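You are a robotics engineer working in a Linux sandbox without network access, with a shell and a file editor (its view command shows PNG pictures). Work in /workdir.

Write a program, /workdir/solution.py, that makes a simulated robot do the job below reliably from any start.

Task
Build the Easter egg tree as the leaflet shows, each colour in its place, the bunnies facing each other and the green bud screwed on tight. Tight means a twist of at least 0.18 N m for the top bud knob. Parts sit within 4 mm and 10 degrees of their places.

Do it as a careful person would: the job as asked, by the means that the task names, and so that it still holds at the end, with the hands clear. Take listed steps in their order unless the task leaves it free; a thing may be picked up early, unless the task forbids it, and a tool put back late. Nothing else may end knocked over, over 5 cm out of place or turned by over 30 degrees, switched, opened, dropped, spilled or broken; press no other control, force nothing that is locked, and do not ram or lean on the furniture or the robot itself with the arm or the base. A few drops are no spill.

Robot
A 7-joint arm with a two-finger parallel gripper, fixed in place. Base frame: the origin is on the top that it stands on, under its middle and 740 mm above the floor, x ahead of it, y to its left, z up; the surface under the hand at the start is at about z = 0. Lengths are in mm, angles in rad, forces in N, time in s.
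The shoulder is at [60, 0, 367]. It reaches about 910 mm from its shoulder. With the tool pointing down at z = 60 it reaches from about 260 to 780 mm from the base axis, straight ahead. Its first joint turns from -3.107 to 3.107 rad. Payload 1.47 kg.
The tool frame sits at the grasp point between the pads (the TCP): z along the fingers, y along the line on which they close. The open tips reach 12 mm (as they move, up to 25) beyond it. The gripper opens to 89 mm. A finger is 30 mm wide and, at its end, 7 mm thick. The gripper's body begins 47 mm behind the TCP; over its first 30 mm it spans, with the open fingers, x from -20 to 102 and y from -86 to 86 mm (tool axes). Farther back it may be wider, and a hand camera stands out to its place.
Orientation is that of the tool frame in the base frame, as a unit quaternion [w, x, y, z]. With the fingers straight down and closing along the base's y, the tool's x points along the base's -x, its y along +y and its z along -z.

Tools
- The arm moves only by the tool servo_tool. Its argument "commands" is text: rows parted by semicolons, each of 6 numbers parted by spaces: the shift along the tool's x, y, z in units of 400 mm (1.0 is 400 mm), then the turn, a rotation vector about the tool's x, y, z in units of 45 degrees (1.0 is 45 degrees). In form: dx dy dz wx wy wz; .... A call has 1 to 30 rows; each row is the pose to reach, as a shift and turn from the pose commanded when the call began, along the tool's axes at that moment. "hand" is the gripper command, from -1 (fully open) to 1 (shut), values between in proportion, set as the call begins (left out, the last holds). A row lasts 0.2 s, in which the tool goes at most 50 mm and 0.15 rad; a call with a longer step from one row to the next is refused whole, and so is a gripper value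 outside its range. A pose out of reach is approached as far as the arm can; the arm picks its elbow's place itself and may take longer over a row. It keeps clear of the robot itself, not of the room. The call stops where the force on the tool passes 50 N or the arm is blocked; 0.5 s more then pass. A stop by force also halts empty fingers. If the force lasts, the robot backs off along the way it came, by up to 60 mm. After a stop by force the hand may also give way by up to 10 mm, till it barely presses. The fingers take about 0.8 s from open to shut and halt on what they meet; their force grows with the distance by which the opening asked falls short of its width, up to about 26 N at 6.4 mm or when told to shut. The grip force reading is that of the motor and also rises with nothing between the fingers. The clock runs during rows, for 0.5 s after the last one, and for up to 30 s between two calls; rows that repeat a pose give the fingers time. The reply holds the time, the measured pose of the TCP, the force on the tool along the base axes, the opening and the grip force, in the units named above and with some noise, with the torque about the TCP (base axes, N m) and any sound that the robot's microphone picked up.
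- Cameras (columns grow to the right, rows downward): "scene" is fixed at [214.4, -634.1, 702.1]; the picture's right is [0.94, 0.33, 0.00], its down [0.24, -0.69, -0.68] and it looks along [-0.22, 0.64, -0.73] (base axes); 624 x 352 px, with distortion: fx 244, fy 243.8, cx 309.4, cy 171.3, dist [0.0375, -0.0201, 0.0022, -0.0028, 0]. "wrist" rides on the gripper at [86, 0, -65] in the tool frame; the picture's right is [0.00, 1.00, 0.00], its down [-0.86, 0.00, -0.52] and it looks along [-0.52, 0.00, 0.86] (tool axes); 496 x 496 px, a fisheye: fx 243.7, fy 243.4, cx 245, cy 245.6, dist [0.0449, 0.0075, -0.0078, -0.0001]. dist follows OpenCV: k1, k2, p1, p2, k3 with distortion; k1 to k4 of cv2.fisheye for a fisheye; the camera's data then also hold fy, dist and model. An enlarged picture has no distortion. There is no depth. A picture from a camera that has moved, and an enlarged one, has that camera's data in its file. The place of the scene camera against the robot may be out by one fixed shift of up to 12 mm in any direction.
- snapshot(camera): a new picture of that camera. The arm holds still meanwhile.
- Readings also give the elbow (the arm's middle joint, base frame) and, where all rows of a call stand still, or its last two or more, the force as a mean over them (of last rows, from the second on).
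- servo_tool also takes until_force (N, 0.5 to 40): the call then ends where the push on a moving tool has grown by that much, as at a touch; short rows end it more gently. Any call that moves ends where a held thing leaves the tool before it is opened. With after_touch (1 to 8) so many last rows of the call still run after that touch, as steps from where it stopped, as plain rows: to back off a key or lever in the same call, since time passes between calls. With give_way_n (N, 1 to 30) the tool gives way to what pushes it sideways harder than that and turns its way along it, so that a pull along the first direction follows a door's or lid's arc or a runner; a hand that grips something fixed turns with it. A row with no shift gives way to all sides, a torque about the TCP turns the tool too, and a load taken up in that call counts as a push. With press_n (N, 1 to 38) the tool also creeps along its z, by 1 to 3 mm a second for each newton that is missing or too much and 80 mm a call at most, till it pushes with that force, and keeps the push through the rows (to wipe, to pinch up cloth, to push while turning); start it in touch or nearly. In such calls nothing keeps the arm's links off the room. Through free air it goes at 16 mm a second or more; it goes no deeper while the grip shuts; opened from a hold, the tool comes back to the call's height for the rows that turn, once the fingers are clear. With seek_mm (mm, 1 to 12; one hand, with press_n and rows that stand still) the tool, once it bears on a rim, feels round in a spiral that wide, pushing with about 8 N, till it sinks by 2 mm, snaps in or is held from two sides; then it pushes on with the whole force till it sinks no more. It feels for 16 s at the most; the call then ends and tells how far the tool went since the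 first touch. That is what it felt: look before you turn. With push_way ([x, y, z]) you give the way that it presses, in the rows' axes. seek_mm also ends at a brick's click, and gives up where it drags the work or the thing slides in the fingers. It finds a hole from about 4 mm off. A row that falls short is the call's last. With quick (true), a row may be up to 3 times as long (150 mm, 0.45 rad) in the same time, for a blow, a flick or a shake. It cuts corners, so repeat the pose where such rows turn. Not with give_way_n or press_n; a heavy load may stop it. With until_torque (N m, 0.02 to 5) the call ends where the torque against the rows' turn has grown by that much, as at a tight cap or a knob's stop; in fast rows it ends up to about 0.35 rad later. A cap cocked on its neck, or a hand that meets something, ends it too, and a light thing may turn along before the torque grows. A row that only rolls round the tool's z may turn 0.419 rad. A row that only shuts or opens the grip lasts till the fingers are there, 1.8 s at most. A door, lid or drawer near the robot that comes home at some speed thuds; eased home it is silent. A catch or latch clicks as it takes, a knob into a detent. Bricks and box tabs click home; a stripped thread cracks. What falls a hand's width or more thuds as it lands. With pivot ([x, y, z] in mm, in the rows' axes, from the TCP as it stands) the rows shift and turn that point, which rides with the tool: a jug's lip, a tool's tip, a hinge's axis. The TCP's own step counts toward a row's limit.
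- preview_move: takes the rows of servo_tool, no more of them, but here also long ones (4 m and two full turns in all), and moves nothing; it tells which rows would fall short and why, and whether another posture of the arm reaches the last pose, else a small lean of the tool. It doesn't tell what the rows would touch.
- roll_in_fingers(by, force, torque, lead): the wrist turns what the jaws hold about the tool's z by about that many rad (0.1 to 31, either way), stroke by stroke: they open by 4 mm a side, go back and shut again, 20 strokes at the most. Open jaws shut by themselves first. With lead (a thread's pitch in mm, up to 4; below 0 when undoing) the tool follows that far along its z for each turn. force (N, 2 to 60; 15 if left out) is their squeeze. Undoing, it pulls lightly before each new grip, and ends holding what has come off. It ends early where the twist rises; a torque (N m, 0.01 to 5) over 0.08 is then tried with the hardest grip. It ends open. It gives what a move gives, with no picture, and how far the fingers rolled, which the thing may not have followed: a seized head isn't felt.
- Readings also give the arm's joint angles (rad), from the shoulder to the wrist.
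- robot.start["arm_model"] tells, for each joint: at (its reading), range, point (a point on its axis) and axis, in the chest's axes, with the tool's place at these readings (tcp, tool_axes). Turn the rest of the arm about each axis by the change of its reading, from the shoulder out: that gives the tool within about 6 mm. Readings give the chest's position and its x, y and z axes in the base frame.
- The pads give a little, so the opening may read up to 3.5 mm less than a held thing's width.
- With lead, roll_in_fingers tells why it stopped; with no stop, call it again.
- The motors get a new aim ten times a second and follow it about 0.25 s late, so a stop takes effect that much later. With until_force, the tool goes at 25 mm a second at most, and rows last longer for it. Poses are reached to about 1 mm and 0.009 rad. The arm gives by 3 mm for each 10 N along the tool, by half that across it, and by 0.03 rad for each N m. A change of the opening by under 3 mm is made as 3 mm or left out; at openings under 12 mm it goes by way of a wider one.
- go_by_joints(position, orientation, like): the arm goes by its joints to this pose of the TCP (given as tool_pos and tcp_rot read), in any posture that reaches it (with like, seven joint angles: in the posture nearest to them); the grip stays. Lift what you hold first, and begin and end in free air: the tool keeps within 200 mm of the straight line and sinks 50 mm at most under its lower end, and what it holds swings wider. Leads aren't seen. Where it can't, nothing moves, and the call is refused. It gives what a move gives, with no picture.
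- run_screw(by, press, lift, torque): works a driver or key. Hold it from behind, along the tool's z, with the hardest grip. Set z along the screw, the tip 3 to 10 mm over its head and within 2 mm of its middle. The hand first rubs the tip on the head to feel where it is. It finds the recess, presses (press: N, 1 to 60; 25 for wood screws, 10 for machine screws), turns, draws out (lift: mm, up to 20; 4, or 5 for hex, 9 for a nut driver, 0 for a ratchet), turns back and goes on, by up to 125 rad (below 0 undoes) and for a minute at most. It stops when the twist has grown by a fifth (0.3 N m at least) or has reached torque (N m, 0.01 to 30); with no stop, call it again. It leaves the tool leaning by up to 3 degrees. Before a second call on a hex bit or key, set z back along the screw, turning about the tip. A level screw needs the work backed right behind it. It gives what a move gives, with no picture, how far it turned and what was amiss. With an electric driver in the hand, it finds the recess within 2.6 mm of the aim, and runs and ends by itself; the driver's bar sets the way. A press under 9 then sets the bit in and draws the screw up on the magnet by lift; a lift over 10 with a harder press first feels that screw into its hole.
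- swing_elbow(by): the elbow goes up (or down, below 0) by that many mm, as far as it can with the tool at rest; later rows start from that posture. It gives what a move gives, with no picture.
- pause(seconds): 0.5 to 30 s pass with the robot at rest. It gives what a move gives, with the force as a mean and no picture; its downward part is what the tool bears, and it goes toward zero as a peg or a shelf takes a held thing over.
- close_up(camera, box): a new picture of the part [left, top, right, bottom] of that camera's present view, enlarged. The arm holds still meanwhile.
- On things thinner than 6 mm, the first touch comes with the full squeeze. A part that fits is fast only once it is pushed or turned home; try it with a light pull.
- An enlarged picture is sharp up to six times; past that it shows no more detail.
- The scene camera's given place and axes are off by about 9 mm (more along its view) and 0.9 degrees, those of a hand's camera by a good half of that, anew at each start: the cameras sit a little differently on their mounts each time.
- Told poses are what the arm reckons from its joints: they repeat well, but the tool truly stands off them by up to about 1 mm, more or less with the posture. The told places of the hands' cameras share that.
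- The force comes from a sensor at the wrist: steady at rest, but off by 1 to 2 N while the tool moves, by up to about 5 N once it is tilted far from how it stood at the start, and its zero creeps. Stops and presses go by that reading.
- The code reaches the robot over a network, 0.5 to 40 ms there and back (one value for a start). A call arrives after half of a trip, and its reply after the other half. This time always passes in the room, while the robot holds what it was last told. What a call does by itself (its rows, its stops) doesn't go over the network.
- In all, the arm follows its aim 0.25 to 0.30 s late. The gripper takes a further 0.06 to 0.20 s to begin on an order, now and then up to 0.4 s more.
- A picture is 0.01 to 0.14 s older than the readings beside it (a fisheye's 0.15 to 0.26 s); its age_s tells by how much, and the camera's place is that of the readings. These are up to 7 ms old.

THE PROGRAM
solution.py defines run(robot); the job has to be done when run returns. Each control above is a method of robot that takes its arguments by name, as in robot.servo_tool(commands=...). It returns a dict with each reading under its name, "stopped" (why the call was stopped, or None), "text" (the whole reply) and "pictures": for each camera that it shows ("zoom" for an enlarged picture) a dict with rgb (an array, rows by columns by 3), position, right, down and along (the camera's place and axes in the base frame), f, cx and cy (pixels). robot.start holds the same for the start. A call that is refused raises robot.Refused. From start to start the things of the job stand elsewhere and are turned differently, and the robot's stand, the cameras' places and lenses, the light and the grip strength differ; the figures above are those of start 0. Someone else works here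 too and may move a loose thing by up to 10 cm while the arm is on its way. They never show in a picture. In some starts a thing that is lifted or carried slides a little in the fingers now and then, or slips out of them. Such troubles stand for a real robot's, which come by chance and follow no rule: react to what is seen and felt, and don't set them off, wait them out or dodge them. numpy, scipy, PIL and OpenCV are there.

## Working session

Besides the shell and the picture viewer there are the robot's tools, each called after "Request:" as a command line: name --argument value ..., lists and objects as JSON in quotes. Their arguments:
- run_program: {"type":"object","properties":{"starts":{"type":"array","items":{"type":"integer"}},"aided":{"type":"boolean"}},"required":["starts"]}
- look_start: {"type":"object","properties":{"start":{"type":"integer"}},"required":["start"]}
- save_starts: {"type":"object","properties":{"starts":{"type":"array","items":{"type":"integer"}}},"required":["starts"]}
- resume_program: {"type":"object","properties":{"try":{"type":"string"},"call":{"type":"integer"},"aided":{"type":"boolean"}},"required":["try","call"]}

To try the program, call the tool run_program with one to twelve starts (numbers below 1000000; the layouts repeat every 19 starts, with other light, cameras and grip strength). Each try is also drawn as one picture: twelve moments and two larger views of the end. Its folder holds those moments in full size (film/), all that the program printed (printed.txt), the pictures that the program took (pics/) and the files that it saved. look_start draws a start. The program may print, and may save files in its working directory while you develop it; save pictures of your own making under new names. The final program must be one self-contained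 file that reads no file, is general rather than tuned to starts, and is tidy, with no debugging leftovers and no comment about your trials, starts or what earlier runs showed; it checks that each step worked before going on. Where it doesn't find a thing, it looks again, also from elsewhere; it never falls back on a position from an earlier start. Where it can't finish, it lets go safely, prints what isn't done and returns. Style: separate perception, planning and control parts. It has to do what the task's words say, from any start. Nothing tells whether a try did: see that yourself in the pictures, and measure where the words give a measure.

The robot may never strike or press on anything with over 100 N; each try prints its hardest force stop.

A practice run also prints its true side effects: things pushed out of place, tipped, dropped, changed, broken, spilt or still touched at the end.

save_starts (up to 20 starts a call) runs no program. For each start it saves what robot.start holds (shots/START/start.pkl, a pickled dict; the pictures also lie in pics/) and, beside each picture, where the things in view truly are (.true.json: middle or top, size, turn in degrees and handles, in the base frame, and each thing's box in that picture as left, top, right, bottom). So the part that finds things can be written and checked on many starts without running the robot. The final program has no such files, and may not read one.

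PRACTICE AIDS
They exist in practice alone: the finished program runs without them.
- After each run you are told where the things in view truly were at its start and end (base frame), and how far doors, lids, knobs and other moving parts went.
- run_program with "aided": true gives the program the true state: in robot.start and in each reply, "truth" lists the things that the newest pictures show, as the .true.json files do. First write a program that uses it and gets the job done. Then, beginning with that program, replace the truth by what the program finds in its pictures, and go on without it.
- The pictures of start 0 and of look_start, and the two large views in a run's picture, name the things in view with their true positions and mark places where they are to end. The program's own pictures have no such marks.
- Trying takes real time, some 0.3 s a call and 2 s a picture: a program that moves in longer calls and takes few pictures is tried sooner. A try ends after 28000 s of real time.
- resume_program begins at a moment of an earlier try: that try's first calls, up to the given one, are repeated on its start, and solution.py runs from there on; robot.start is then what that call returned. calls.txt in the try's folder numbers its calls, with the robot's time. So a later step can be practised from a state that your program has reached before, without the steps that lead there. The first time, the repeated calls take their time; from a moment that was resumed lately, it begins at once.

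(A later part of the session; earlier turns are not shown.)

```bash
cd /workdir; sed -n 293,472p src/c_perception.py
```

```text
            state -= np.linalg.solve(curvature, gradient).reshape(-1, 6)
            for guess, change in zip(guesses, state):
                guess.move(change)
            camera.error = first_error @ from_vector(state[-1])


# ---- Finding things by their silhouettes --------------------------------------------------------


def paint(canvas, pixels, value):
    """Fills the convex hull of the pixels."""
    hull = cv2.convexHull(np.clip(pixels, -3000, 3000).astype(np.float32))
    cv2.fillConvexPoly(canvas, np.round(hull * 16).astype(np.int32), value, cv2.LINE_8, 4)


def ground_grid(centre, cells, cell):
    """Points on a level square that reaches so many cells each way from centre; rows run along y."""
    y, x = np.mgrid[-cells:cells + 1, -cells:cells + 1] * cell
    return np.dstack([x, y, 0 * x]) + centre


PLAN = ground_grid((300, 0, 14), 230, 4)


class Evidence:
    """The colours in a view, less the pixels that lie beyond the table or that known things account for."""

    def __init__(self, view, known=(), table=None):
        self.view = view
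        self.camera = view.tool @ view.camera.mount
        pixels = np.dstack(np.meshgrid(*map(np.arange, view.size)))
        self.telling = view.contains(pixels, 1).astype(np.uint8)
        if table:
            edge = rectangle(*(2 * table.half - 24))
            self.telling *= self.silhouette([prism(edge, -0.1, 0)], view.sees(Thing(None, table.frame)))
        for thing in view.hand:
            self.cover(thing, 5)
        for thing in known:
            self.cover(thing)

    def silhouette(self, solids, frame):
        mask = np.zeros(self.telling.shape, np.uint8)
        for solid in solids:
            ends = apply(frame, solid.outline(inv(frame)[:3, 3]))
            points = np.linspace(ends[:, 0], ends[:, 1], 2 + int(solid.radius / 6)).reshape(-1, 3)
            points[:, 2] = points[:, 2].clip(min=3)
            if (points[:, 2] > 3).any():
                paint(mask, self.view.pixels(points), 1)
        return mask

    def cover(self, thing, grow=2):
        mask = self.silhouette(thing.kind.solids, self.view.sees(thing))
        self.telling[cv2.dilate(mask, np.ones((2 * grow + 1,) * 2, np.uint8)) > 0] = 0

    def share(self, colour):
        """How likely each pixel is to show a thing of that colour; the bore of a brown sleeve looks dark."""
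        return self.view.share([colour, *LOOKALIKES.get(colour, [])] + ["dark"] * (colour == "brown"))

    def verdict(self, colour):
        """Per pixel: 1 where the colour shows, -0.8 where the bare table does, -0.4 elsewhere."""
        return 1.4 * self.share(colour) - 0.4 - 0.4 * self.share("wood")

    def pixels(self, points):
        local = apply(inv(self.camera), points)
        return np.where(local[..., 2:] > 10, self.view.pixels(local), -9).astype(np.float32)

    def plan_pixels(self):
        return self.pixels(PLAN).clip(-9, 2000).astype(np.float16)

    def read(self, image, pixels):
        """The image's values at the pixels, and whether they tell anything."""
        telling = sample(self.telling.astype(np.float32), pixels)
        return sample(image, pixels) * telling, telling

    def sharpness(self, point):
        """Pixels for each mm at a point of the base frame; 0 where the view tells nothing near it."""
        pixels = self.pixels(ground_grid(point, 2, 10))
        telling = sample(self.telling.astype(np.float32), pixels)
        if not telling[1:4, 1:4].any() or pixels.min() == -9:
            return 0.0
        area = abs(np.linalg.det([pixels[2, 3] - pixels[2, 2], pixels[3, 2] - pixels[2, 2]]))
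        return np.sqrt(area) / 10 * telling.mean()


def overhead_map(evidence, colour):
    """The share of a colour over the whole workplace, just above the table, as the mean of all views."""
    shares = weights = 0
    for each in evidence:
        share, telling = each.read(each.share(colour), each.plan_pixels.astype(np.float32))
        weight = (each.view.picture["f"] / 250) ** 2
        shares, weights = shares + weight * share, weights + weight * telling
    return shares / np.maximum(weights, 0.9)


@dataclass(eq=False)
class Match:
    """A pose at which a kind explains so many square mm of colour, a share fill of its silhouette."""

    kind: Kind
    pose: np.ndarray
    area: float
    fill: float


def matches(evidence, kind, site, radius, cell):
    """The best place within radius of site for each attitude and turn of a kind, the best of all first."""
    site = np.asarray(site, float)
    ranked = sorted(((each.sharpness(site + [0, 0, 10]), i) for i, each in enumerate(evidence)), reverse=True)
    chosen = [(evidence[i], sharpness) for sharpness, i in ranked[:6] if sharpness > 0.05]
    if not chosen:
        return []
    colours = [kind.colour, *LOOKALIKES.get(kind.colour, [])]
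    solids = [solid for solid in kind.solids if solid.colour in colours]
    play = int(np.ceil(radius / cell))
    half = int((kind.radius + min(np.ptp(np.vstack([s.points for s in solids])[:, 2]), 90) + 8) / cell)
    grid = ground_grid(site, half + play, cell)
    patches = [each.read(each.verdict(kind.colour), each.pixels(grid)) for each, _ in chosen]
    weights = np.array([sharpness for _, sharpness in chosen]) ** 2
    weights /= weights.sum()

    def attempt(attitude, angle):
        rest = pose(site) @ turn("z", angle) @ kind.resting(attitude)
        clouds = [apply(rest, solid.points) - site for solid in solids]
        score, shadows = 0, []
        for (each, _), (verdict, _), weight in zip(chosen, patches, weights):
            eye, shadow = each.camera[:3, 3] - site, np.zeros((2 * half + 1,) * 2, np.float32)
            for cloud in clouds:
                stretch = eye[2] / np.maximum(eye[2] - cloud[:, 2:], 5)
                paint(shadow, (eye[:2] + (cloud[:, :2] - eye[:2]) * stretch) / cell + half, 1)
            x, y, w, h = cv2.boundingRect(shadow.astype(np.uint8))
            if w:
                window = verdict[y:y + h + 2 * play, x:x + w + 2 * play].astype(np.float32)
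                score = score + weight * cv2.matchTemplate(window, shadow[y:y + h, x:x + w], cv2.TM_CCORR)
            shadows.append(shadow)
        row, col = np.unravel_index(np.argmax(score), (2 * play + 1,) * 2)
        seen = sum(weight * (shadow * telling[row:row + 2 * half + 1, col:col + 2 * half + 1]).sum()
                   for shadow, (_, telling), weight in zip(shadows, patches, weights))
        return Match(kind, shift((col - play) * cell, (row - play) * cell) @ rest,
                     np.max(score) * cell**2, np.max(score) / max(seen, 1))

    step = 7.5 if kind.radius > 60 else 20
    found = []
    for attitude in [UPRIGHT, *kind.lying]:
        period = (kind.period or step) if attitude is UPRIGHT else 360
        tried = {angle: attempt(attitude, angle) for angle in np.arange(0, period, step)}
        best = max(tried, key=lambda angle: tried[angle].area)
        for centre in {best, (best + 180) % 360} & set(tried):
            finer = [attempt(attitude, centre + k * step / 3) for k in (-1, 1) if len(tried) > 1]
            found.append(max([tried[centre], *finer], key=lambda match: match.area))
    return sorted(found, key=lambda match: -match.area)


def blobs(evidence, colour):
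    """The centres and radii of the patches of a colour on the table, the largest first."""
    _, labels, stats, _ = cv2.connectedComponentsWithStats((overhead_map(evidence, colour) > 0.4).astype(np.uint8))
    order = [i for i in np.argsort(-stats[:, cv2.CC_STAT_AREA]) if i and stats[i, cv2.CC_STAT_AREA] >= 8]
    return [cv2.minEnclosingCircle(PLAN[labels == i][:, :2].astype(np.float32)) for i in order[:12]]


@dataclass(eq=False)
class Table:
    frame: np.ndarray
    half: np.ndarray

    def margin(self, points):
        """How far inside the table's edge the points are."""
        return (self.half - abs(apply(inv(self.frame), points)[..., :2])).min(-1)


def find_table(evidence):
    """The rectangle round the wood that is about as bright as the wood before the robot; the floor is darker."""
    grid, sums, weights = ground_grid((300, 0, 0), 200, 6), 0, 0
    for each in evidence:
        pixels = each.pixels(grid)
        share, telling = each.read(each.share("wood"), pixels)
        sums, weights = sums + np.array([share, each.read(each.view.image.mean(2), pixels)[0]]), weights + telling
    share, light = sums / weights.clip(1)
    before = (share > 0.7) & (norm(grid - [350, 0, 0], axis=2) < 230)
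    if before.sum() < 200:
```

```bash
cd /workdir; sed -n 1,360p src/d_planning.py
```

```text
# ======================================================================================
# Planning
# ======================================================================================

# ---- The arm ------------------------------------------------------------------------------------

UP = np.array([0.0, 0.0, 1.0])
DOWN = pose(rotation=np.diag([1.0, -1.0, -1.0]))
SHOULDER = np.array([60.0, 0.0, 367.0])
UPPER_ARM, FOREARM, WRIST_TO_TOOL = np.array([[52.5, 0, 293], [-77.5, 0, 342.5], [-76, 0, 247]])
JOINT_LIMITS = np.array([[-3.05, -2.02, -3.05, -0.05, -3.05, -1.65, -3.05], [3.05, 2.05, 3.05, 3.15, 3.05, 3.1, 3.05]])


def from_polar(polar):
    """The tool's pose for (azimuth, radius, height, spin, tilt, roll) about the arm's first axis.

    With no spin the camera is on the far side of the hand; with a tilt above 0 it is raised.
    """
    azimuth, radius, height, spin, tilt, roll = polar
    return (pose(FIRST_AXIS) @ turn("z", azimuth) @ shift(radius, 0, height)
            @ turn("z", spin) @ DOWN @ turn("y", tilt) @ turn("x", roll))


def to_polar(tool):
    offset = tool[:3, 3] - FIRST_AXIS
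    azimuth = heading(offset)
    spin, tilt, roll = Rotation.from_matrix((DOWN @ turn("z", -azimuth) @ tool)[:3, :3]).as_euler("ZYX", degrees=True)
    return np.array([azimuth, norm(offset[:2]), offset[2], -spin, tilt, roll])


def polar_line(start, end, step, angle_step):
    """Poses evenly spaced from one polar place to another, without the first."""
    probe = [from_polar(polar) for polar in np.linspace(start, end, 7)]
    moves = np.array([to_vector(inv(a) @ b) for a, b in zip(probe, probe[1:])])
    count = 6 * max(norm(moves[:, :3], axis=1).max() / step, np.degrees(norm(moves[:, 3:], axis=1).max()) / angle_step)
    return [from_polar(polar) for polar in np.linspace(start, end, int(count) + 2)[1:]]


def joint_turns(axis, angles):
    return Rotation.from_rotvec(np.multiply.outer(angles, np.eye(3)[axis])).as_matrix()


def postures(tool):
    """Joint angles (rad) that put the tool there with the arm off the pole, for a range of angles of the last joint."""
    last = np.linspace(-3, 3, 61)
    wrist = tool[:3, :3] @ np.diag([-1.0, -1.0, 1.0]) @ joint_turns(2, -last)
    reach = tool[:3, 3] - wrist @ WRIST_TO_TOOL - SHOULDER
    line, upper, fore = unit(reach), norm(UPPER_ARM), norm(FOREARM)
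    bend = ((reach * reach).sum(1) - upper**2 - fore**2) / (2 * upper * fore)
    elbow = np.arccos(bend.clip(-1, 1)) + np.arctan2(*UPPER_ARM[::2]) - np.arctan2(*FOREARM[::2])
    span = UPPER_ARM + joint_turns(1, elbow) @ FOREARM
    lean = np.arctan2(span[:, 0], span[:, 2])
    along = (line * wrist[:, :, 1]).sum(1)
    across = wrist[:, :, 1] - along[:, None] * line
    swivel = -along / np.tan(elbow - lean) / (norm(across, axis=1) + 1e-9)
    found = []
    for side in (1, -1):
        out = (swivel[:, None] * unit(across)
               + side * np.sqrt((1 - swivel**2).clip(0))[:, None] * np.cross(line, unit(across)))
        arm = np.stack([out, np.cross(line, out), line], -1) @ joint_turns(1, -lean)
        rest = (arm @ joint_turns(1, elbow)).transpose(0, 2, 1) @ wrist
        spine = np.r_[np.linspace(0 * reach, arm @ UPPER_ARM, 4), np.linspace(arm @ UPPER_ARM, reach, 6)] + SHOULDER
        off_pole = norm(spine[..., :2] - POLE, axis=-1).min(0) > 115
        for sign in (1, -1):
            joints = np.c_[np.arctan2(sign * arm[:, 1, 2], sign * arm[:, 0, 2]), sign * np.arccos(arm[:, 2, 2].clip(-1, 1)),
                           np.arctan2(sign * arm[:, 2, 1], -sign * arm[:, 2, 0]), elbow,
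                           np.arctan2(-rest[:, 0, 1], rest[:, 1, 1]), np.arctan2(-rest[:, 2, 0], rest[:, 2, 2]), last]
            found.append(joints[(abs(bend) < 1) & (abs(swivel) < 1) & off_pole])
    joints = np.vstack(found)
    return joints[((joints > JOINT_LIMITS[0]) & (joints < JOINT_LIMITS[1])).all(1)]


def swivel(joints):
    """How far the elbow is swung out of the upright plane, as the joints show it."""
    return np.degrees(np.hypot(joints[..., 2], joints[..., 4] / 2))


def awkwardness(joints):
    """A cost for an elbow that is swung out, stretched or folded up, and for a wrist that is nearly straight."""
    elbow, bend = joints[3], joints[5] * np.cos(joints[4])
    return (swivel(joints) / 28) ** 2 + max(0, 4 * (0.9 - elbow), 30 * (elbow - 3.05)) + 12 * np.clip(0.25 - bend, 0, 0.3)


def likely_posture(tool):
    """The posture with the elbow most nearly up, or None if the tool's pose is out of reach."""
    joints = postures(tool)
    joints = joints[abs(wrap(np.degrees(joints[:, 0]) - heading(tool[:3, 3] - FIRST_AXIS))) < 110]
    return joints[swivel(joints).argmin()] if len(joints) else None


def skeleton(joints):
    """The turns of all links, and the places of the elbow and the wrist."""
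    turns = list(itertools.accumulate((joint_turns(2 - i % 2, angle) for i, angle in enumerate(joints)), np.matmul))
    elbow = SHOULDER + turns[2] @ UPPER_ARM
    return turns, elbow, elbow + turns[3] @ FOREARM


def tool_at(joints):
    turns, _, wrist = skeleton(joints)
    return pose(wrist + turns[5] @ WRIST_TO_TOOL, turns[6] * [-1, -1, 1])


def tracked(joints, tools):
    """The postures in which the arm follows these poses: it moves its joints as little as it can."""
    for aim in tools:
        for _ in range(3):
            (turns, elbow, wrist), tool = skeleton(joints), tool_at(joints)
            axes = np.array([frame[:, 2 - i % 2] for i, frame in enumerate(turns)])
            pivots = np.array([SHOULDER, SHOULDER, SHOULDER, elbow, wrist, wrist, tool[:3, 3]])
            rates = np.c_[np.cross(axes, tool[:3, 3] - pivots) / 300, axes]
            miss = np.r_[(aim - tool)[:3, 3] / 300, to_vector(aim @ inv(tool))[3:]]
            step = rates @ np.linalg.solve(rates.T @ rates + 1e-4 * np.eye(6), miss)
            joints = (joints + step / max(1, abs(step).max() / 0.15)).clip(*JOINT_LIMITS)
        yield joints


def link_balls(joints):
    """Balls (x, y, z, radius) along the forearm and the wrist."""
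    turns, elbow, wrist = skeleton(joints)
    flange = wrist + turns[5] @ (WRIST_TO_TOOL * [1, 0, 0])
    balls = np.r_[np.linspace([*elbow, 85], [*wrist, 65], 7), np.linspace([*wrist, 65], [*flange, 55], 3)]
    if abs(joints[5]) < 0.35:  # a nearly straight wrist may swing round to any side of the tool
        balls = np.r_[balls, moved_balls(pose(flange, turns[5]), np.c_[circle(76, n=8), np.full((8, 2), [0, 60])])]
    return balls


# ---- Keeping clear ------------------------------------------------------------------------------


def box_balls(low, high, spacing, radius=0.0):
    """Balls spread over the faces of a box."""
    axes = [np.linspace(a, b, int(np.ceil(abs(b - a) / spacing)) + 1) for a, b in zip(low, high)]
    points = np.stack(np.meshgrid(*axes), -1).reshape(-1, 3)
    points = points[(np.isclose(points, low) | np.isclose(points, high)).any(1)]
    return np.c_[points, np.full(len(points), radius)]


HOUSING_BALLS = np.vstack([
    box_balls((-19, -50, -49), (25, 50, -77), 13, 2), box_balls((-34, -48, -81), (34, 48, -145), 17, 4),
    box_balls((-52, -30, -84), (-36, 30, -114), 15, 3), np.linspace((90, 0, -78, 24), (38, 0, -125, 16), 5),
    np.linspace((0, 0, -165, 46), (0, 0, -250, 46), 4)])
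SIGHT_LINE = np.linspace((*CAMERA_MOUNT[:3, 3], 0), (26, 0, -8, 0), 12)


@functools.cache
def finger_balls(gap):
    inner, tip = gap / 2, fingertip(gap)
    knuckle = min(inner + 47, 84)
    bends = [(inner + 12, tip - 30), (inner + 22, tip - 38), (knuckle, tip - 62), (knuckle - 5, tip - 90)]
    link = np.vstack([np.linspace(a, b, 4) for a, b in zip(bends, bends[1:])])
    balls = np.vstack([box_balls((-13.5, inner + 2, tip - 2), (13.5, inner + 5, tip - 44), 6, 2),
                       box_balls((-14, inner + 11, tip - 22), (14, inner + 11, tip - 44), 9, 2),
                       [(x, inner + 5 + back / 3, tip - back, 2) for x in (-14, -7, 0, 7, 14) for back in (9, 15)],
                       [(x, y, z, 3) for x in (-16, 0, 16) for y, z in link]])
    return np.r_[balls, balls * [1, -1, 1, 1]]


def part_balls(kind):
    balls = []
    for piece in kind.blocks:
        radius = min(piece.half.min(), 8)
        local = box_balls(radius - piece.half, piece.half - radius, 12, radius)
        balls.append(np.c_[apply(piece.frame, local[:, :3]), local[:, 3]])
    return np.vstack(balls)


def moved_balls(frame, balls):
    return np.c_[apply(frame, balls[:, :3]), balls[:, 3]]


def arm_balls(tool, gap):
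    """The hand and the forearm as they are likely to be with the tool at that pose."""
    return np.r_[moved_balls(tool, np.r_[finger_balls(round(gap)), HOUSING_BALLS]), link_balls(likely_posture(tool))]


class Obstacles:
    """Distances from balls to some things, and to the walls and furniture that stand round the table."""

    FAR, OPEN_RADIUS = 60.0, 420.0

    def __init__(self, things, table=None):
        blocks = [(thing.pose @ piece.frame, piece) for thing in things for piece in thing.kind.blocks]
        self.table = table
        self.centres = np.array([frame[:3, 3] for frame, _ in blocks])
        self.axes = np.array([frame[:3, :3] for frame, _ in blocks])
        self.halves = np.array([piece.half for _, piece in blocks])
        self.corners = np.array([piece.corner for _, piece in blocks])
        self.extents = np.einsum("bij,bj->bi", abs(self.axes), self.halves)

    def distances(self, balls):
        points, radii = balls[:, :3], balls[:, 3]
        low, high = (points - radii[:, None]).min(0) - self.FAR, (points + radii[:, None]).max(0) + self.FAR
        near = ((self.centres + self.extents > low) & (self.centres - self.extents < high)).all(1)
        nearest = np.full(len(balls), np.inf)
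        if near.any():
            corners = self.corners[near, None]
            out = abs((points - self.centres[near, None]) @ self.axes[near]) - self.halves[near, None]
            x, y, z = out[..., 0] + corners, out[..., 1] + corners, out[..., 2]
            side = np.hypot(x.clip(0), y.clip(0)) + np.maximum(x, y).clip(max=0) - corners
            nearest = (np.hypot(side.clip(0), z.clip(0)) + np.maximum(side, z).clip(max=0)).min(0)
        if self.table:
            within = self.OPEN_RADIUS - norm(points[:, :2] - FIRST_AXIS[:2], axis=1)
            nearest = np.minimum(nearest, np.maximum(self.table.margin(points) - 15, within))
        return np.minimum(nearest - radii, self.FAR)


def in_the_way(parts, balls):
    return [part for part in parts if Obstacles([part]).distances(balls).min() < 8]


class Space:
    """The room that the hand and the arm have among the things on the table."""

    def __init__(self, things, table, reserved=None):
        """Nothing is to be put down among the balls reserved."""
        self.room, self.base = Obstacles(things, table), Obstacles([Thing(ROBOT_BASE, UPRIGHT)])
        self.reserved, self.known_efforts = reserved, {}

    def clearance(self, tool, gap, load=None, joints=None):
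        """The least distance of the hand, its load (balls in the tool's frame) and the arm from anything."""
        fingers, housing = moved_balls(tool, finger_balls(round(gap))), moved_balls(tool, HOUSING_BALLS)
        hand = np.r_[fingers, housing]
        gaps = [self.room.distances(hand).min(), self.base.distances(hand).min() - 5,
                (housing[:, 2] - housing[:, 3]).min(), (fingers[:, 2] - fingers[:, 3]).min() + 12]
        if load is not None:
            load = moved_balls(tool, load)
            gaps += [self.room.distances(load).min(), self.base.distances(load).min()]
        return min(gaps + ([] if joints is None else [self.arm_clearance(joints)]))

    def arm_clearance(self, joints):
        links = link_balls(joints)
        return min(self.room.distances(links).min(), (links[:, 2] - links[:, 3]).min())

    def free_run(self, joints, tools):
        """How many of these poses the arm can follow from its posture before its links stray too near to something."""
        floor = min(self.arm_clearance(joints) - 1, 8)
        for count, (posture, tool) in enumerate(zip(tracked(joints, tools), tools)):
            room = self.arm_clearance(posture)
            if room < floor:
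                plain = likely_posture(tool)
                if plain is None or room < min(self.arm_clearance(plain) - 6, 8):
                    return count
        return len(tools)

    def effort(self, tools, gap):
        """A cost for working at these poses, from tightness, awkward reach and a blocked view; None if it can't be."""
        key = (gap, np.round(tools, 3).tobytes())
        if key not in self.known_efforts:
            self.known_efforts[key] = self.reckon_effort(tools, gap)
        return self.known_efforts[key]

    def reckon_effort(self, tools, gap, least=2.0):
        spin = abs(to_polar(tools[0])[3])
        if spin > 166:
            return None
        tightest, strain = Obstacles.FAR, 0.0
        for i, tool in enumerate(tools):
            joints = None
            if i in (0, len(tools) - 1):
                joints = likely_posture(tool) if self.clearance(tool, gap) >= least else None
                if joints is None or swivel(joints) > 75:
                    return None
                strain = max(strain, awkwardness(joints))
            tightest = min(tightest, self.clearance(tool, gap, joints=joints))
            if tightest < least:
                return None
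        sight = self.room.distances(np.vstack([moved_balls(tool, SIGHT_LINE) for tool in tools[-3:]])).min()
        return strain + (spin / 115) ** 4 + max(0, 11 - tightest) ** 2 / 10 + np.clip(14 - sight, 0, 12) / 2

    def free_spots(self, kind, near, count=4):
        """Roomy places on the table, within easy reach, where a part of that kind can be put down."""
        spots = np.array([from_polar((azimuth, radius, 0, 0, 0, 0))[:3, 3]
                          for azimuth in range(-110, 111, 5) for radius in range(280, 600, 30)])
        balls = np.c_[spots + [0, 0, 12], np.full(len(spots), kind.radius + 20)]
        room = np.minimum(self.room.distances(balls), self.room.table.margin(spots) - kind.radius - 60)
        if self.reserved is not None:
            apart = norm(balls[:, None, :3] - self.reserved[:, :3], axis=2) - self.reserved[:, 3] - balls[:, 3:]
            room = np.minimum(room, apart.min(1) - kind.radius)
        chosen = []
        for i in np.argsort(norm(spots - near, axis=1) / 25 + abs(norm(spots - FIRST_AXIS, axis=1) - 400) / 25 - room):
            if room[i] > 0 and all(norm(spots[i] - other) > 70 for other in chosen) and len(chosen) < count:
                chosen.append(spots[i])
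        return chosen


# ---- Routes -------------------------------------------------------------------------------------


def explore(start, goal, is_clear):
    """A free way between two hemmed-in polar places, or None: random trees grow from both till they meet."""
    chance, scale = np.random.default_rng(0), np.array([5, 1, 1, 1.2, 2.5, 2.5])
    trees = [[[start]], [[goal]]]

    def nearest(tree, place):
        return tree[norm((np.array([path[-1] for path in tree]) - place) * scale, axis=1).argmin()]

    for attempt in range(3000):
        side = attempt % 2
        aim = trees[side][0][0] + chance.normal(0, [40, 120, 150, 50, 20, 0]) * chance.uniform(0.3, 1.3)
        aim[3] = np.clip(aim[3], -170, 170)
        path = nearest(trees[side], aim)
        path = path + [path[-1] + unit((aim - path[-1]) * scale) / scale * chance.uniform(15, 50)]
        if is_clear(*path[-2:]):
            trees[side].append(path)
            other = nearest(trees[1 - side], path[-1])
            if is_clear(path[-1], other[-1]):
                ahead, places = (path + other[::-1])[::1 - 2 * side], []
                while len(ahead) > 1:
                    ahead = ahead[next((i for i in range(len(ahead) - 1, 1, -1) if is_clear(ahead[0], ahead[i])), 1):]
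                    places.append(ahead[0])
                return places
    return None


def routes(space, start, goal, gap, load=None):
    """Collision-free lists of polar places from start to goal, the plain and roomy ones first."""
    ends = [from_polar(start), from_polar(goal)]
    end_room = [min(space.clearance(tool, gap, load, likely_posture(tool)) - 1.5, 5) for tool in ends]
    if likely_posture(ends[1]) is None or end_room[1] < -2:
        return

    @functools.cache
    def room_along(a, b, plenty):
        for tool in polar_line(np.array(a), np.array(b), 14, 4):
            needed = min([plenty] + [room + plenty / 130 * norm(tool[:2, 3] - end[:2, 3]) for room, end in zip(end_room, ends)])
            joints = likely_posture(tool)
            if joints is None or space.clearance(tool, gap, load, joints) < needed:
                return False
        return True

    def is_clear(a, b, plenty=20):
        return room_along(tuple(a), tuple(b), plenty)

    def raised(polar, height, radii=(0, 1e3)):
        return np.r_[polar[0], np.clip(polar[1], *radii), max(polar[2], height), polar[3:]]

    if is_clear(start, goal):
        yield [goal]
    for height, radii, lift in itertools.product(
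            (110, 170, 240, 300, 360, 420), ((240, 650), (330, 450), (340, 350), (430, 450)), (1e3, 40)):
        up, down = ([end, raised(end, min(height, end[2] + lift)), raised(end, height, radii)] for end in (start, goal))
        legs = [(a, b) for a, b in itertools.pairwise(up + down[::-1]) if abs(b - a).max() > 0.01]
        if all(is_clear(*leg) for leg in legs):
            yield [b for _, b in legs]
    for plenty in (18, 12, 7):
        places = explore(start, goal, functools.partial(is_clear, plenty=plenty))
        if places:
            yield places


def hubs(polar):
    """Polar places high above the table, those near this one first."""
    azimuth, radius, _, spin, tilt, _ = polar
    near = [(azimuth, np.clip(radius, 345, 400), 380, spin, np.clip(tilt, -10, 31), 0),
            (azimuth, 400, 340, np.clip(spin, -120, 120), 0, 0), (azimuth, 450, 330, spin, tilt, 0)]
    inward = [(share * azimuth, reach, 380, spin / 2, tilt / 2, 0) for share in (0.7, 0.4, 0.1) for reach in (400, 330)]
    return np.array(near + inward)
```

```bash
cd /workdir; sed -n 360,700p src/d_planning.py
```

```text
def unwinding_ways(space, joints, gap, load=None):
    """Chains of postures in free air from a wound-up posture to a plain one, the roomiest first."""
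    azimuth, _, _, spin, _, _ = to_polar(tool_at(joints))
    found = []
    for share, radius, height, fold in itertools.product((1, 0.6, 0.2), (345, 420), (380, 450), (0, 0.3, -0.3)):
        plain = likely_posture(from_polar((share * azimuth, radius, height, np.clip(spin, -120, 120), 0, 0)))
        chain = np.linspace(joints, plain, 21)
        chain[:, 3] += fold * np.sin(np.linspace(0, np.pi, 21))
        room = min(space.clearance(tool_at(posture), gap, load, posture) for posture in chain[2:])
        if room > 10:
            found.append((min(room, 40) + share - abs(fold), chain[4::4]))
    return [chain for _, chain in sorted(found, key=lambda way: -way[0])]


def viewpoint(target, distance, spin, tilt):
    """The pose of the tool from which the camera looks straight at the target; farther off where the arm is cramped."""
    tool = from_polar((heading(target - FIRST_AXIS), 0, 0, spin, tilt, 0))
    for extra in (0, 50, 100, 150):
        tool[:3, 3] = target - tool[:3, :3] @ apply(CAMERA_MOUNT, (0, 0, distance + extra))
        joints = likely_posture(tool)
        if joints is not None and joints[3] < 2.97 and swivel(joints) < 50:
            break
    return tool


# ---- Grasps -------------------------------------------------------------------------------------

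HOVER = 65.0  # how far from a part the hand stops to look at it
SEATING_TILTS = (-25, -12, 0, 12, 25, 35, 45, 55, 63, 72)  # further down, the camera would only graze the part's place
TABLE_TILTS = (-45, -40, -35, *SEATING_TILTS)
TABLE_GAP = 1.8  # how near the fingers may come to the table


@dataclass(eq=False)
class Hold:
    """A place to hold a part."""

    point: tuple
    width: float
    floor: float  # how low on the part the fingers may come as it is seated
    turn: tuple = ("z", 0)  # of the closing line from the part's y
    cost: float = 0.0
    pad_x: float = 0.0  # where across the pads it is best held
    pad_depth: float = 12.0  # and how far back from the fingertips
    overhang: float = 0.0  # how much wider the hand has to open to pass the rest of the part
    least_slant: float = 0.0  # of the tool to the part's axis


def holds(kind):
    length, _, height = np.ptp(kind.points, axis=0)
    end_to_end = Hold((0, 0, height / 2), height, 0, ("x", 90), cost=8)
    if kind in EGGS.values():
        return [Hold((0, 0, 16.5), 32.2, 2.5), end_to_end]
    if kind is TULIP:
        return [Hold((0, 0, 23.7), 32, SOCKET_DEPTH + 2.5)]
    if kind is BUD:
        return [Hold((0, 0, 27), 31.2, 3, pad_depth=19), end_to_end]
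    if kind is SHORT_SLEEVE:
        return [Hold((0, 0, 15), 28, 2), end_to_end]
    if kind is LONG_SLEEVE:
        return [Hold((0, 0, 30), 28, 3), Hold((0, 0, 38), 28, 3, cost=0.4, pad_x=-6), end_to_end]
    if kind in (WHITE_BUNNY, BROWN_BUNNY):
        tail_and_belly = [Hold((-4.1, y, 22.5), 43, SOCKET_DEPTH + 2, ("z", 90), cost=6, overhang=14, least_slant=50)
                          for y in (-2.5, 2.5)]
        return [Hold((3, 0, 36), 14, SOCKET_DEPTH + 3), Hold((15, 0, 42.5), 14, SOCKET_DEPTH + 3, cost=4), *tail_and_belly]
    return [Hold((x, 0, 7.5), 28, 1.8, cost=abs(x) / 40) for x in (0, 25, 40, 55, 70, 85) if x < length / 2 - 20]


def pad_point(hold, rooms):
    """Where on the pad the hold goes: well inside it, with the fingers off the ground. rooms: (tilt, height) pairs."""
    tip = fingertip(hold.width)
    options = sorted(itertools.product((0, -3, 3, -6, 6, -9, 9, -11, 11), (19, 15, 12, 10, 8, 6.5, 5, 4)),
                     key=lambda option: (option[0] - hold.pad_x) ** 2 / 2 + (hold.pad_depth - option[1]) ** 2)
    for x, depth in options:
        slopes = [(np.sin(np.radians(tilt)), np.cos(np.radians(tilt)), room) for tilt, room in rooms]
        if all((depth - 2) * cos + 13.5 * abs(sin) + x * sin + 2 <= room for sin, cos, room in slopes):
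            return x, tip - depth
    return None


@dataclass(eq=False)
class Transfer:
    """A way to move a part: the tool's pose in the part's frame, the poses of the part, and the way in and out."""

    cost: float
    part: Thing
    hold: Hold
    grasp: np.ndarray
    start: np.ndarray
    goal: np.ndarray
    way_out: np.ndarray
    opening: float


def same_poses(kind, frame):
    """The poses in which a part of that kind looks the same; a round part that lies keeps its y level."""
    period = kind.period or (15 if frame[2, 2] > 0.9 else 360)
    return [frame @ turn("z", angle) for angle in np.arange(0, 360, period)]


def leans(part):
    """The attitudes in which a part may be set down: from each it rocks or falls upright by itself."""
    if part.upright:
        return [UPRIGHT]
    if part.kind in BRANCHES:
        return [turn("x", 52 * np.sign(part.pose[2, 1]))]
    return [turn("y", angle) for angle in (0, 15, -15)]


def settled(kind, frame):
    """Where a part ends that is let go on the table: if it only leans, it tips upright about its lowest point."""
    if frame[2, 2] < (0.5 if kind in BRANCHES else 0.9):
        return frame
    pivot, upright = kind.points[apply(frame, kind.points)[:, 2].argmin()], turn("z", heading(frame[:2, 0]))
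    return shift(*(apply(frame, pivot) - apply(upright, pivot))[:2]) @ upright


def waiting_poses(kind, spot, lean, seat=None):
    """Standing poses on a spot; with a seat, those that are turned to the arm about as the seat is."""
    angles = np.arange(0, 360, 15)
    if kind.period and seat is not None:
        angle = heading(seat[:2, 0]) - heading(seat[:3, 3] - FIRST_AXIS) + heading(spot - FIRST_AXIS)
        angles = [angle + play + half_turn for play in (0, -25, 25) for half_turn in range(0, 360, kind.period)]
    return [pose(spot) @ turn("z", angle) @ kind.resting(lean) for angle in angles]


def lying_poses(space, part, spot):
    """The poses on a spot in which a part lies as it does now and from which it is easiest to stand up."""
    kind, found = part.kind, []
    for angle in range(0, 360, 45):
        goal = pose(spot) @ turn("z", angle) @ kind.resting(pose(rotation=part.pose[:3, :3]))
        costs = [transfer.cost for lean in leans(part)
                 for transfer in transfers(space, Thing(kind, goal), waiting_poses(kind, spot, lean)[::2], 40, TABLE_TILTS)]
        found += [(min(costs), goal)] if costs else []
    return [goal for _, goal in sorted(found, key=lambda option: option[0])[:3]]


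def resting_places(space, held, near, gap, opening):
    """Poses on the table in which the held part can be put down, the best first: standing, or else as it hangs."""
    found = []
    for spot, standing, angle in itertools.product(space.free_spots(held.kind, near), (True, False), range(0, 360, 30)):
        tool = pose(spot) @ turn("z", angle) @ (inv(held.pose) if standing else DOWN)
        fingers = moved_balls(tool, finger_balls(round(gap)))[:, 2].min() - 2
        tool = shift(0, 0, -min(fingers, apply(tool @ held.pose, held.kind.points)[:, 2].min())) @ tool
        effort = space.effort([tool, shift(0, 0, 50) @ tool], opening) if tool[2, 2] < -0.15 else None
        if effort is not None:
            found.append((effort + 20 * (not standing), tool @ held.pose))
    return [goal for _, goal in sorted(found, key=lambda option: option[0])[:4]]


def tilt_of(tool):
    return np.degrees(np.arctan2(tool[2, 0], -tool[2, 2]))


def face_grasps(branch):
    """Like grasps, for a branch on its edge or its back: the fingers come over its upper edge, between the pegs."""
    side, pegs = np.sign(branch.pose[2, 1]), np.array([solid.centre[0] for solid in branch.kind.solids[1:]])
    for x, flip in itertools.product((0, -30, 30, -84, 84), (0, 180)):
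        if abs(pegs - x).min() > 22 and abs(x) < pegs.max():
            hold = Hold((x, 3 * side, BRANCH_THICKNESS / 2), BRANCH_THICKNESS, 0)
            head_on = shift(*hold.point) @ turn("x", -90 * side) @ turn("z", flip) @ DOWN
            yield abs(x) / 30, hold, head_on @ shift(0, 0, -fingertip(hold.width)), [branch.pose]


def grasps(part, goal, tilts):
    """(cost, hold, grasp, fitting poses of the part) for taking a part and setting it at goal with the tool at a tilt."""
    kind, itself = part.kind, Obstacles([part])
    if kind in BRANCHES and not part.upright:
        yield from face_grasps(part) if goal[2, 2] < 0.9 else ()
        return
    attitude = UPRIGHT if goal[2, 2] > 0.995 else kind.resting(pose(rotation=goal[:3, :3]))
    on_table = apply(goal, kind.points)[:, 2].min() < 5
    for hold, flip, tilt in itertools.product(holds(kind), (0,) if part.upright and not kind.period else (0, 180), tilts):
        head_on = shift(*hold.point) @ turn(*hold.turn) @ turn("z", flip) @ DOWN
        slant = wrap(tilt - tilt_of(attitude @ head_on))
        aim = head_on @ turn("y", slant)
        starts = [start for start in same_poses(kind, part.pose) if abs((start @ aim)[2, 1]) < 0.2]
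        if not starts or abs((attitude @ aim)[2, 1]) > 0.2 or abs(slant) < hold.least_slant:
            continue
        first = starts[0] @ aim
        pad = pad_point(hold, [(tilt_of(first), first[2, 3] - apply(part.pose, kind.points)[:, 2].min() - TABLE_GAP),
                               (tilt, (attitude @ aim)[2, 3] - (TABLE_GAP if on_table else hold.floor))])
        if pad is None or not -50 < tilt_of(first) < 80:
            continue
        grasp = aim @ shift(-pad[0], 0, -pad[1])
        if itself.distances(moved_balls(starts[0] @ grasp, HOUSING_BALLS)).min() >= 3:
            yield hold.cost + (tilt / 35) ** 2 + (fingertip(hold.width) - pad[1] < 6) * 0.5, hold, grasp, starts


def ways_down(space, goals, grasp, width, rise):
    """For each goal onto which a part can be lowered by rise: (cost, that goal)."""
    heights = np.linspace(0, rise, int(rise / 20) + 2)
    for goal in goals:
        effort = space.effort([shift(0, 0, height) @ goal @ grasp for height in heights], width + 8)
        if effort is not None:
            yield effort, goal


def ways_in(space, starts, grasp, width):
    """For each pose of the part that can be taken: (cost, that pose, the way out, the fingers' opening)."""
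    for start in starts:
        tool = start @ grasp
        overhung = space.base.distances(np.array([[*start[:2, 3], 86, 0]]))[0] < 45
        way = unit(UP - tool[:3, 2] * (20 if abs(tool[2, 1]) > 0.3 else 4 if overhung else 0.5))
        for extra, cost in ((13, 0), (7, 1.5)):
            effort = space.effort([pose(way * d) @ tool for d in (0, 15, 35, HOVER)], width + extra)
            if effort is not None:
                yield effort + cost, start, way, width + extra
                break


def cheapest(options, count):
    return sorted(options, key=lambda option: option[0])[:count]


def typical_cost(options):
    """The mean cost of the three cheapest options, with a high price for each that is lacking."""
    return np.mean(([option[0] for option in cheapest(options, 3)] + [30] * 3)[:3])


def transfers(space, part, goals, rise, tilts):
    """All ways to take a part and lower it by rise onto one of the goals, the best first."""
    found = []
    for cost, hold, grasp, starts in grasps(part, goals[0], tilts):
        width = hold.width + hold.overhang
        places = cheapest(ways_down(space, goals, grasp, width, rise), 3)
        picks = cheapest(ways_in(space, starts, grasp, width), 3) if places else []
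        found += [Transfer(cost + pick[0] + place[0], part, hold, grasp, pick[1], place[1], *pick[2:])
                  for pick in picks for place in places]
    return sorted(found, key=lambda transfer: transfer.cost)


def step_transfers(space, part, step, seat):
    """All ways to take a part to the seat of a step, the best first."""
    return transfers(space, part, same_poses(step.kind, seat), step.depth + 30, (0,) if step.kind is BUD else SEATING_TILTS)


def seatings(space, step, seat):
    """The three easiest ways to lower a part onto its seat, wherever it was taken: (cost, the tool's pose, its opening)."""
    found, goals = [], same_poses(step.kind, seat)[::1 if step.kind.period else 2]
    for cost, hold, grasp, _ in cheapest(grasps(Thing(step.kind, UPRIGHT), seat, SEATING_TILTS), None):
        if len(found) < 3 or cost < found[-1][0]:
            width = hold.width + hold.overhang
            ways = ways_down(space, goals, grasp, width, step.depth + 30)
            found = cheapest(found + [(cost + effort, goal @ grasp, width + 8) for effort, goal in ways], 3)
    return found


def pickings(space, part):
    """All ways to take a part, wherever it is to go: (cost, the tool's pose, its opening)."""
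    return [(cost + effort, start @ grasp, opening) for cost, hold, grasp, starts in grasps(part, part.pose, TABLE_TILTS)
            for effort, start, _, opening in ways_in(space, starts, grasp, hold.width + hold.overhang)]


def hemmed_in(scene, steps):
    """The loose parts that will be much harder to take when their turn comes, as the tree will stand in the way."""
    found, around_stand = [], moved_balls(scene.stand.pose, part_balls(STAND)) + [0, 0, 0, 170]
    for part in in_the_way(scene.loose, around_stand):
        turn_of = max(i for i, step in enumerate(steps) if step.kind is part.kind)
        tree = [Thing(step.kind, scene.stand.pose @ step.seat) for step in steps[:turn_of] if step not in scene.built]
        later = typical_cost(pickings(Space(scene.fixtures() + tree, scene.table), part))
        if later > 8 and later > typical_cost(pickings(Space(scene.fixtures(), scene.table), part)) + 4:
            found.append(part)
    return found


def relay_places(space, part, step, seat):
    """For the spots from which a part is easiest to take to its seat, the poses in which to stand it there."""
    kind, found = part.kind, []
    for spot in space.free_spots(kind, part.centre, 16):
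        frames = waiting_poses(kind, spot, UPRIGHT, seat)
        for group in [[frame] for frame in frames] if kind.period else [frames]:
            onward = step_transfers(space, Thing(kind, group[0]), step, seat)[:6]
            if onward and (norm((spot - part.centre)[:2]) > 40 or kind.period and group[0][:3, 0] @ part.pose[:3, 0] < 0.9):
                found.append((np.mean([transfer.cost for transfer in onward]) + 6 - len(onward), group))
    return [group for _, group in cheapest(found, 6)]


# ---- The stand's place --------------------------------------------------------------------------

LOW_SEAT = 50.0  # seats below this height are the ones that may be out of reach
FINGER_ROOM = 15.0  # what is kept free round the stand, so that the parts next to it can still be taken


def post_grasps(space, frame):
    """The three best (cost, grasp) for lifting the stand by its post; it hangs steadiest if the fingers close along its y."""
    found = []
    for angle, tilt in itertools.product((0, 90, 180, 270), (0, -20, 20, -40, 40)):
        grasp = shift(*POST, POST_TOP - 12) @ turn("z", angle) @ DOWN @ turn("y", tilt)
        effort = space.effort([frame @ grasp, shift(0, 0, HOVER) @ frame @ grasp], 30)
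        if effort is not None:
            found.append((effort + abs(tilt) / 8 + angle % 180 / 45, grasp))
    return cheapest(found, 3)


def stand_sweep(start, goal, margin=0.0):
    """The balls that the stand passes through on its way, grown by margin."""
    change, balls = to_vector(inv(start) @ goal), part_balls(STAND) + [0, 0, 0, margin]
    return np.vstack([moved_balls(start @ from_vector(change * share), balls) for share in (0.25, 0.5, 0.75, 1)])


def stand_strain(scene, steps, frame):
    """How hard it is to reach the low seats that are still empty, with the stand at frame."""
    things, strain = [scene.leaflet, Thing(STAND, frame)], 0
    for step in steps:
        if step.seat[2, 3] < LOW_SEAT and step not in scene.built:
            ways = seatings(Space(things, scene.table), step, frame @ step.seat)
            strain += typical_cost(ways) + 100 * (not ways)
        things.append(Thing(step.kind, frame @ step.seat))
    return strain


def stand_move(scene, steps, worth):
    """(goal, grasp) for moving the stand to where the work is easier by more than worth; None if there is no such place."""
    if any(step.seat[2, 3] > LOW_SEAT for step in scene.built):
        return None
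    start, space, options = scene.stand.pose, Space([scene.leaflet], scene.table), []
    seats = np.array([step.seat[:3, 3] for step in steps if step.seat[2, 3] < LOW_SEAT])
    offsets, lifts = [(0, 0), *circle(44, n=8), *circle(90, n=12), *circle(140, n=12)], post_grasps(space, start)
    for offset, angle in itertools.product(offsets, (0, -12, 12, -25, 25)):
        goal = shift(*offset) @ start @ turn("z", angle)
        balls = stand_sweep(start, goal)
        grasp = next((grasp for _, grasp in lifts if space.effort([goal @ grasp], 30) is not None), None)
        if grasp is not None and min(space.room.distances(balls).min(), scene.table.margin(balls[:, :3]).min()) > 25:
            crowded = in_the_way(scene.loose, stand_sweep(start, goal, FINGER_ROOM))
            cost = norm(offset) / 20 + abs(angle) / 20 + sum(3 + part.kind.radius / 8 for part in crowded)
            crowding = (230 - norm((apply(goal, seats) - FIRST_AXIS)[:, :2], axis=1)).clip(0).max() / 4
            options.append((cost + crowding, cost, goal, grasp))
    options = [(stand_strain(scene, steps, goal) + cost, goal, grasp) for _, cost, goal, grasp in cheapest(options, 10)]
    for strain, goal, grasp in cheapest(options, 1):
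        if strain + worth < stand_strain(scene, steps, start):
            return goal, grasp
    return None
```

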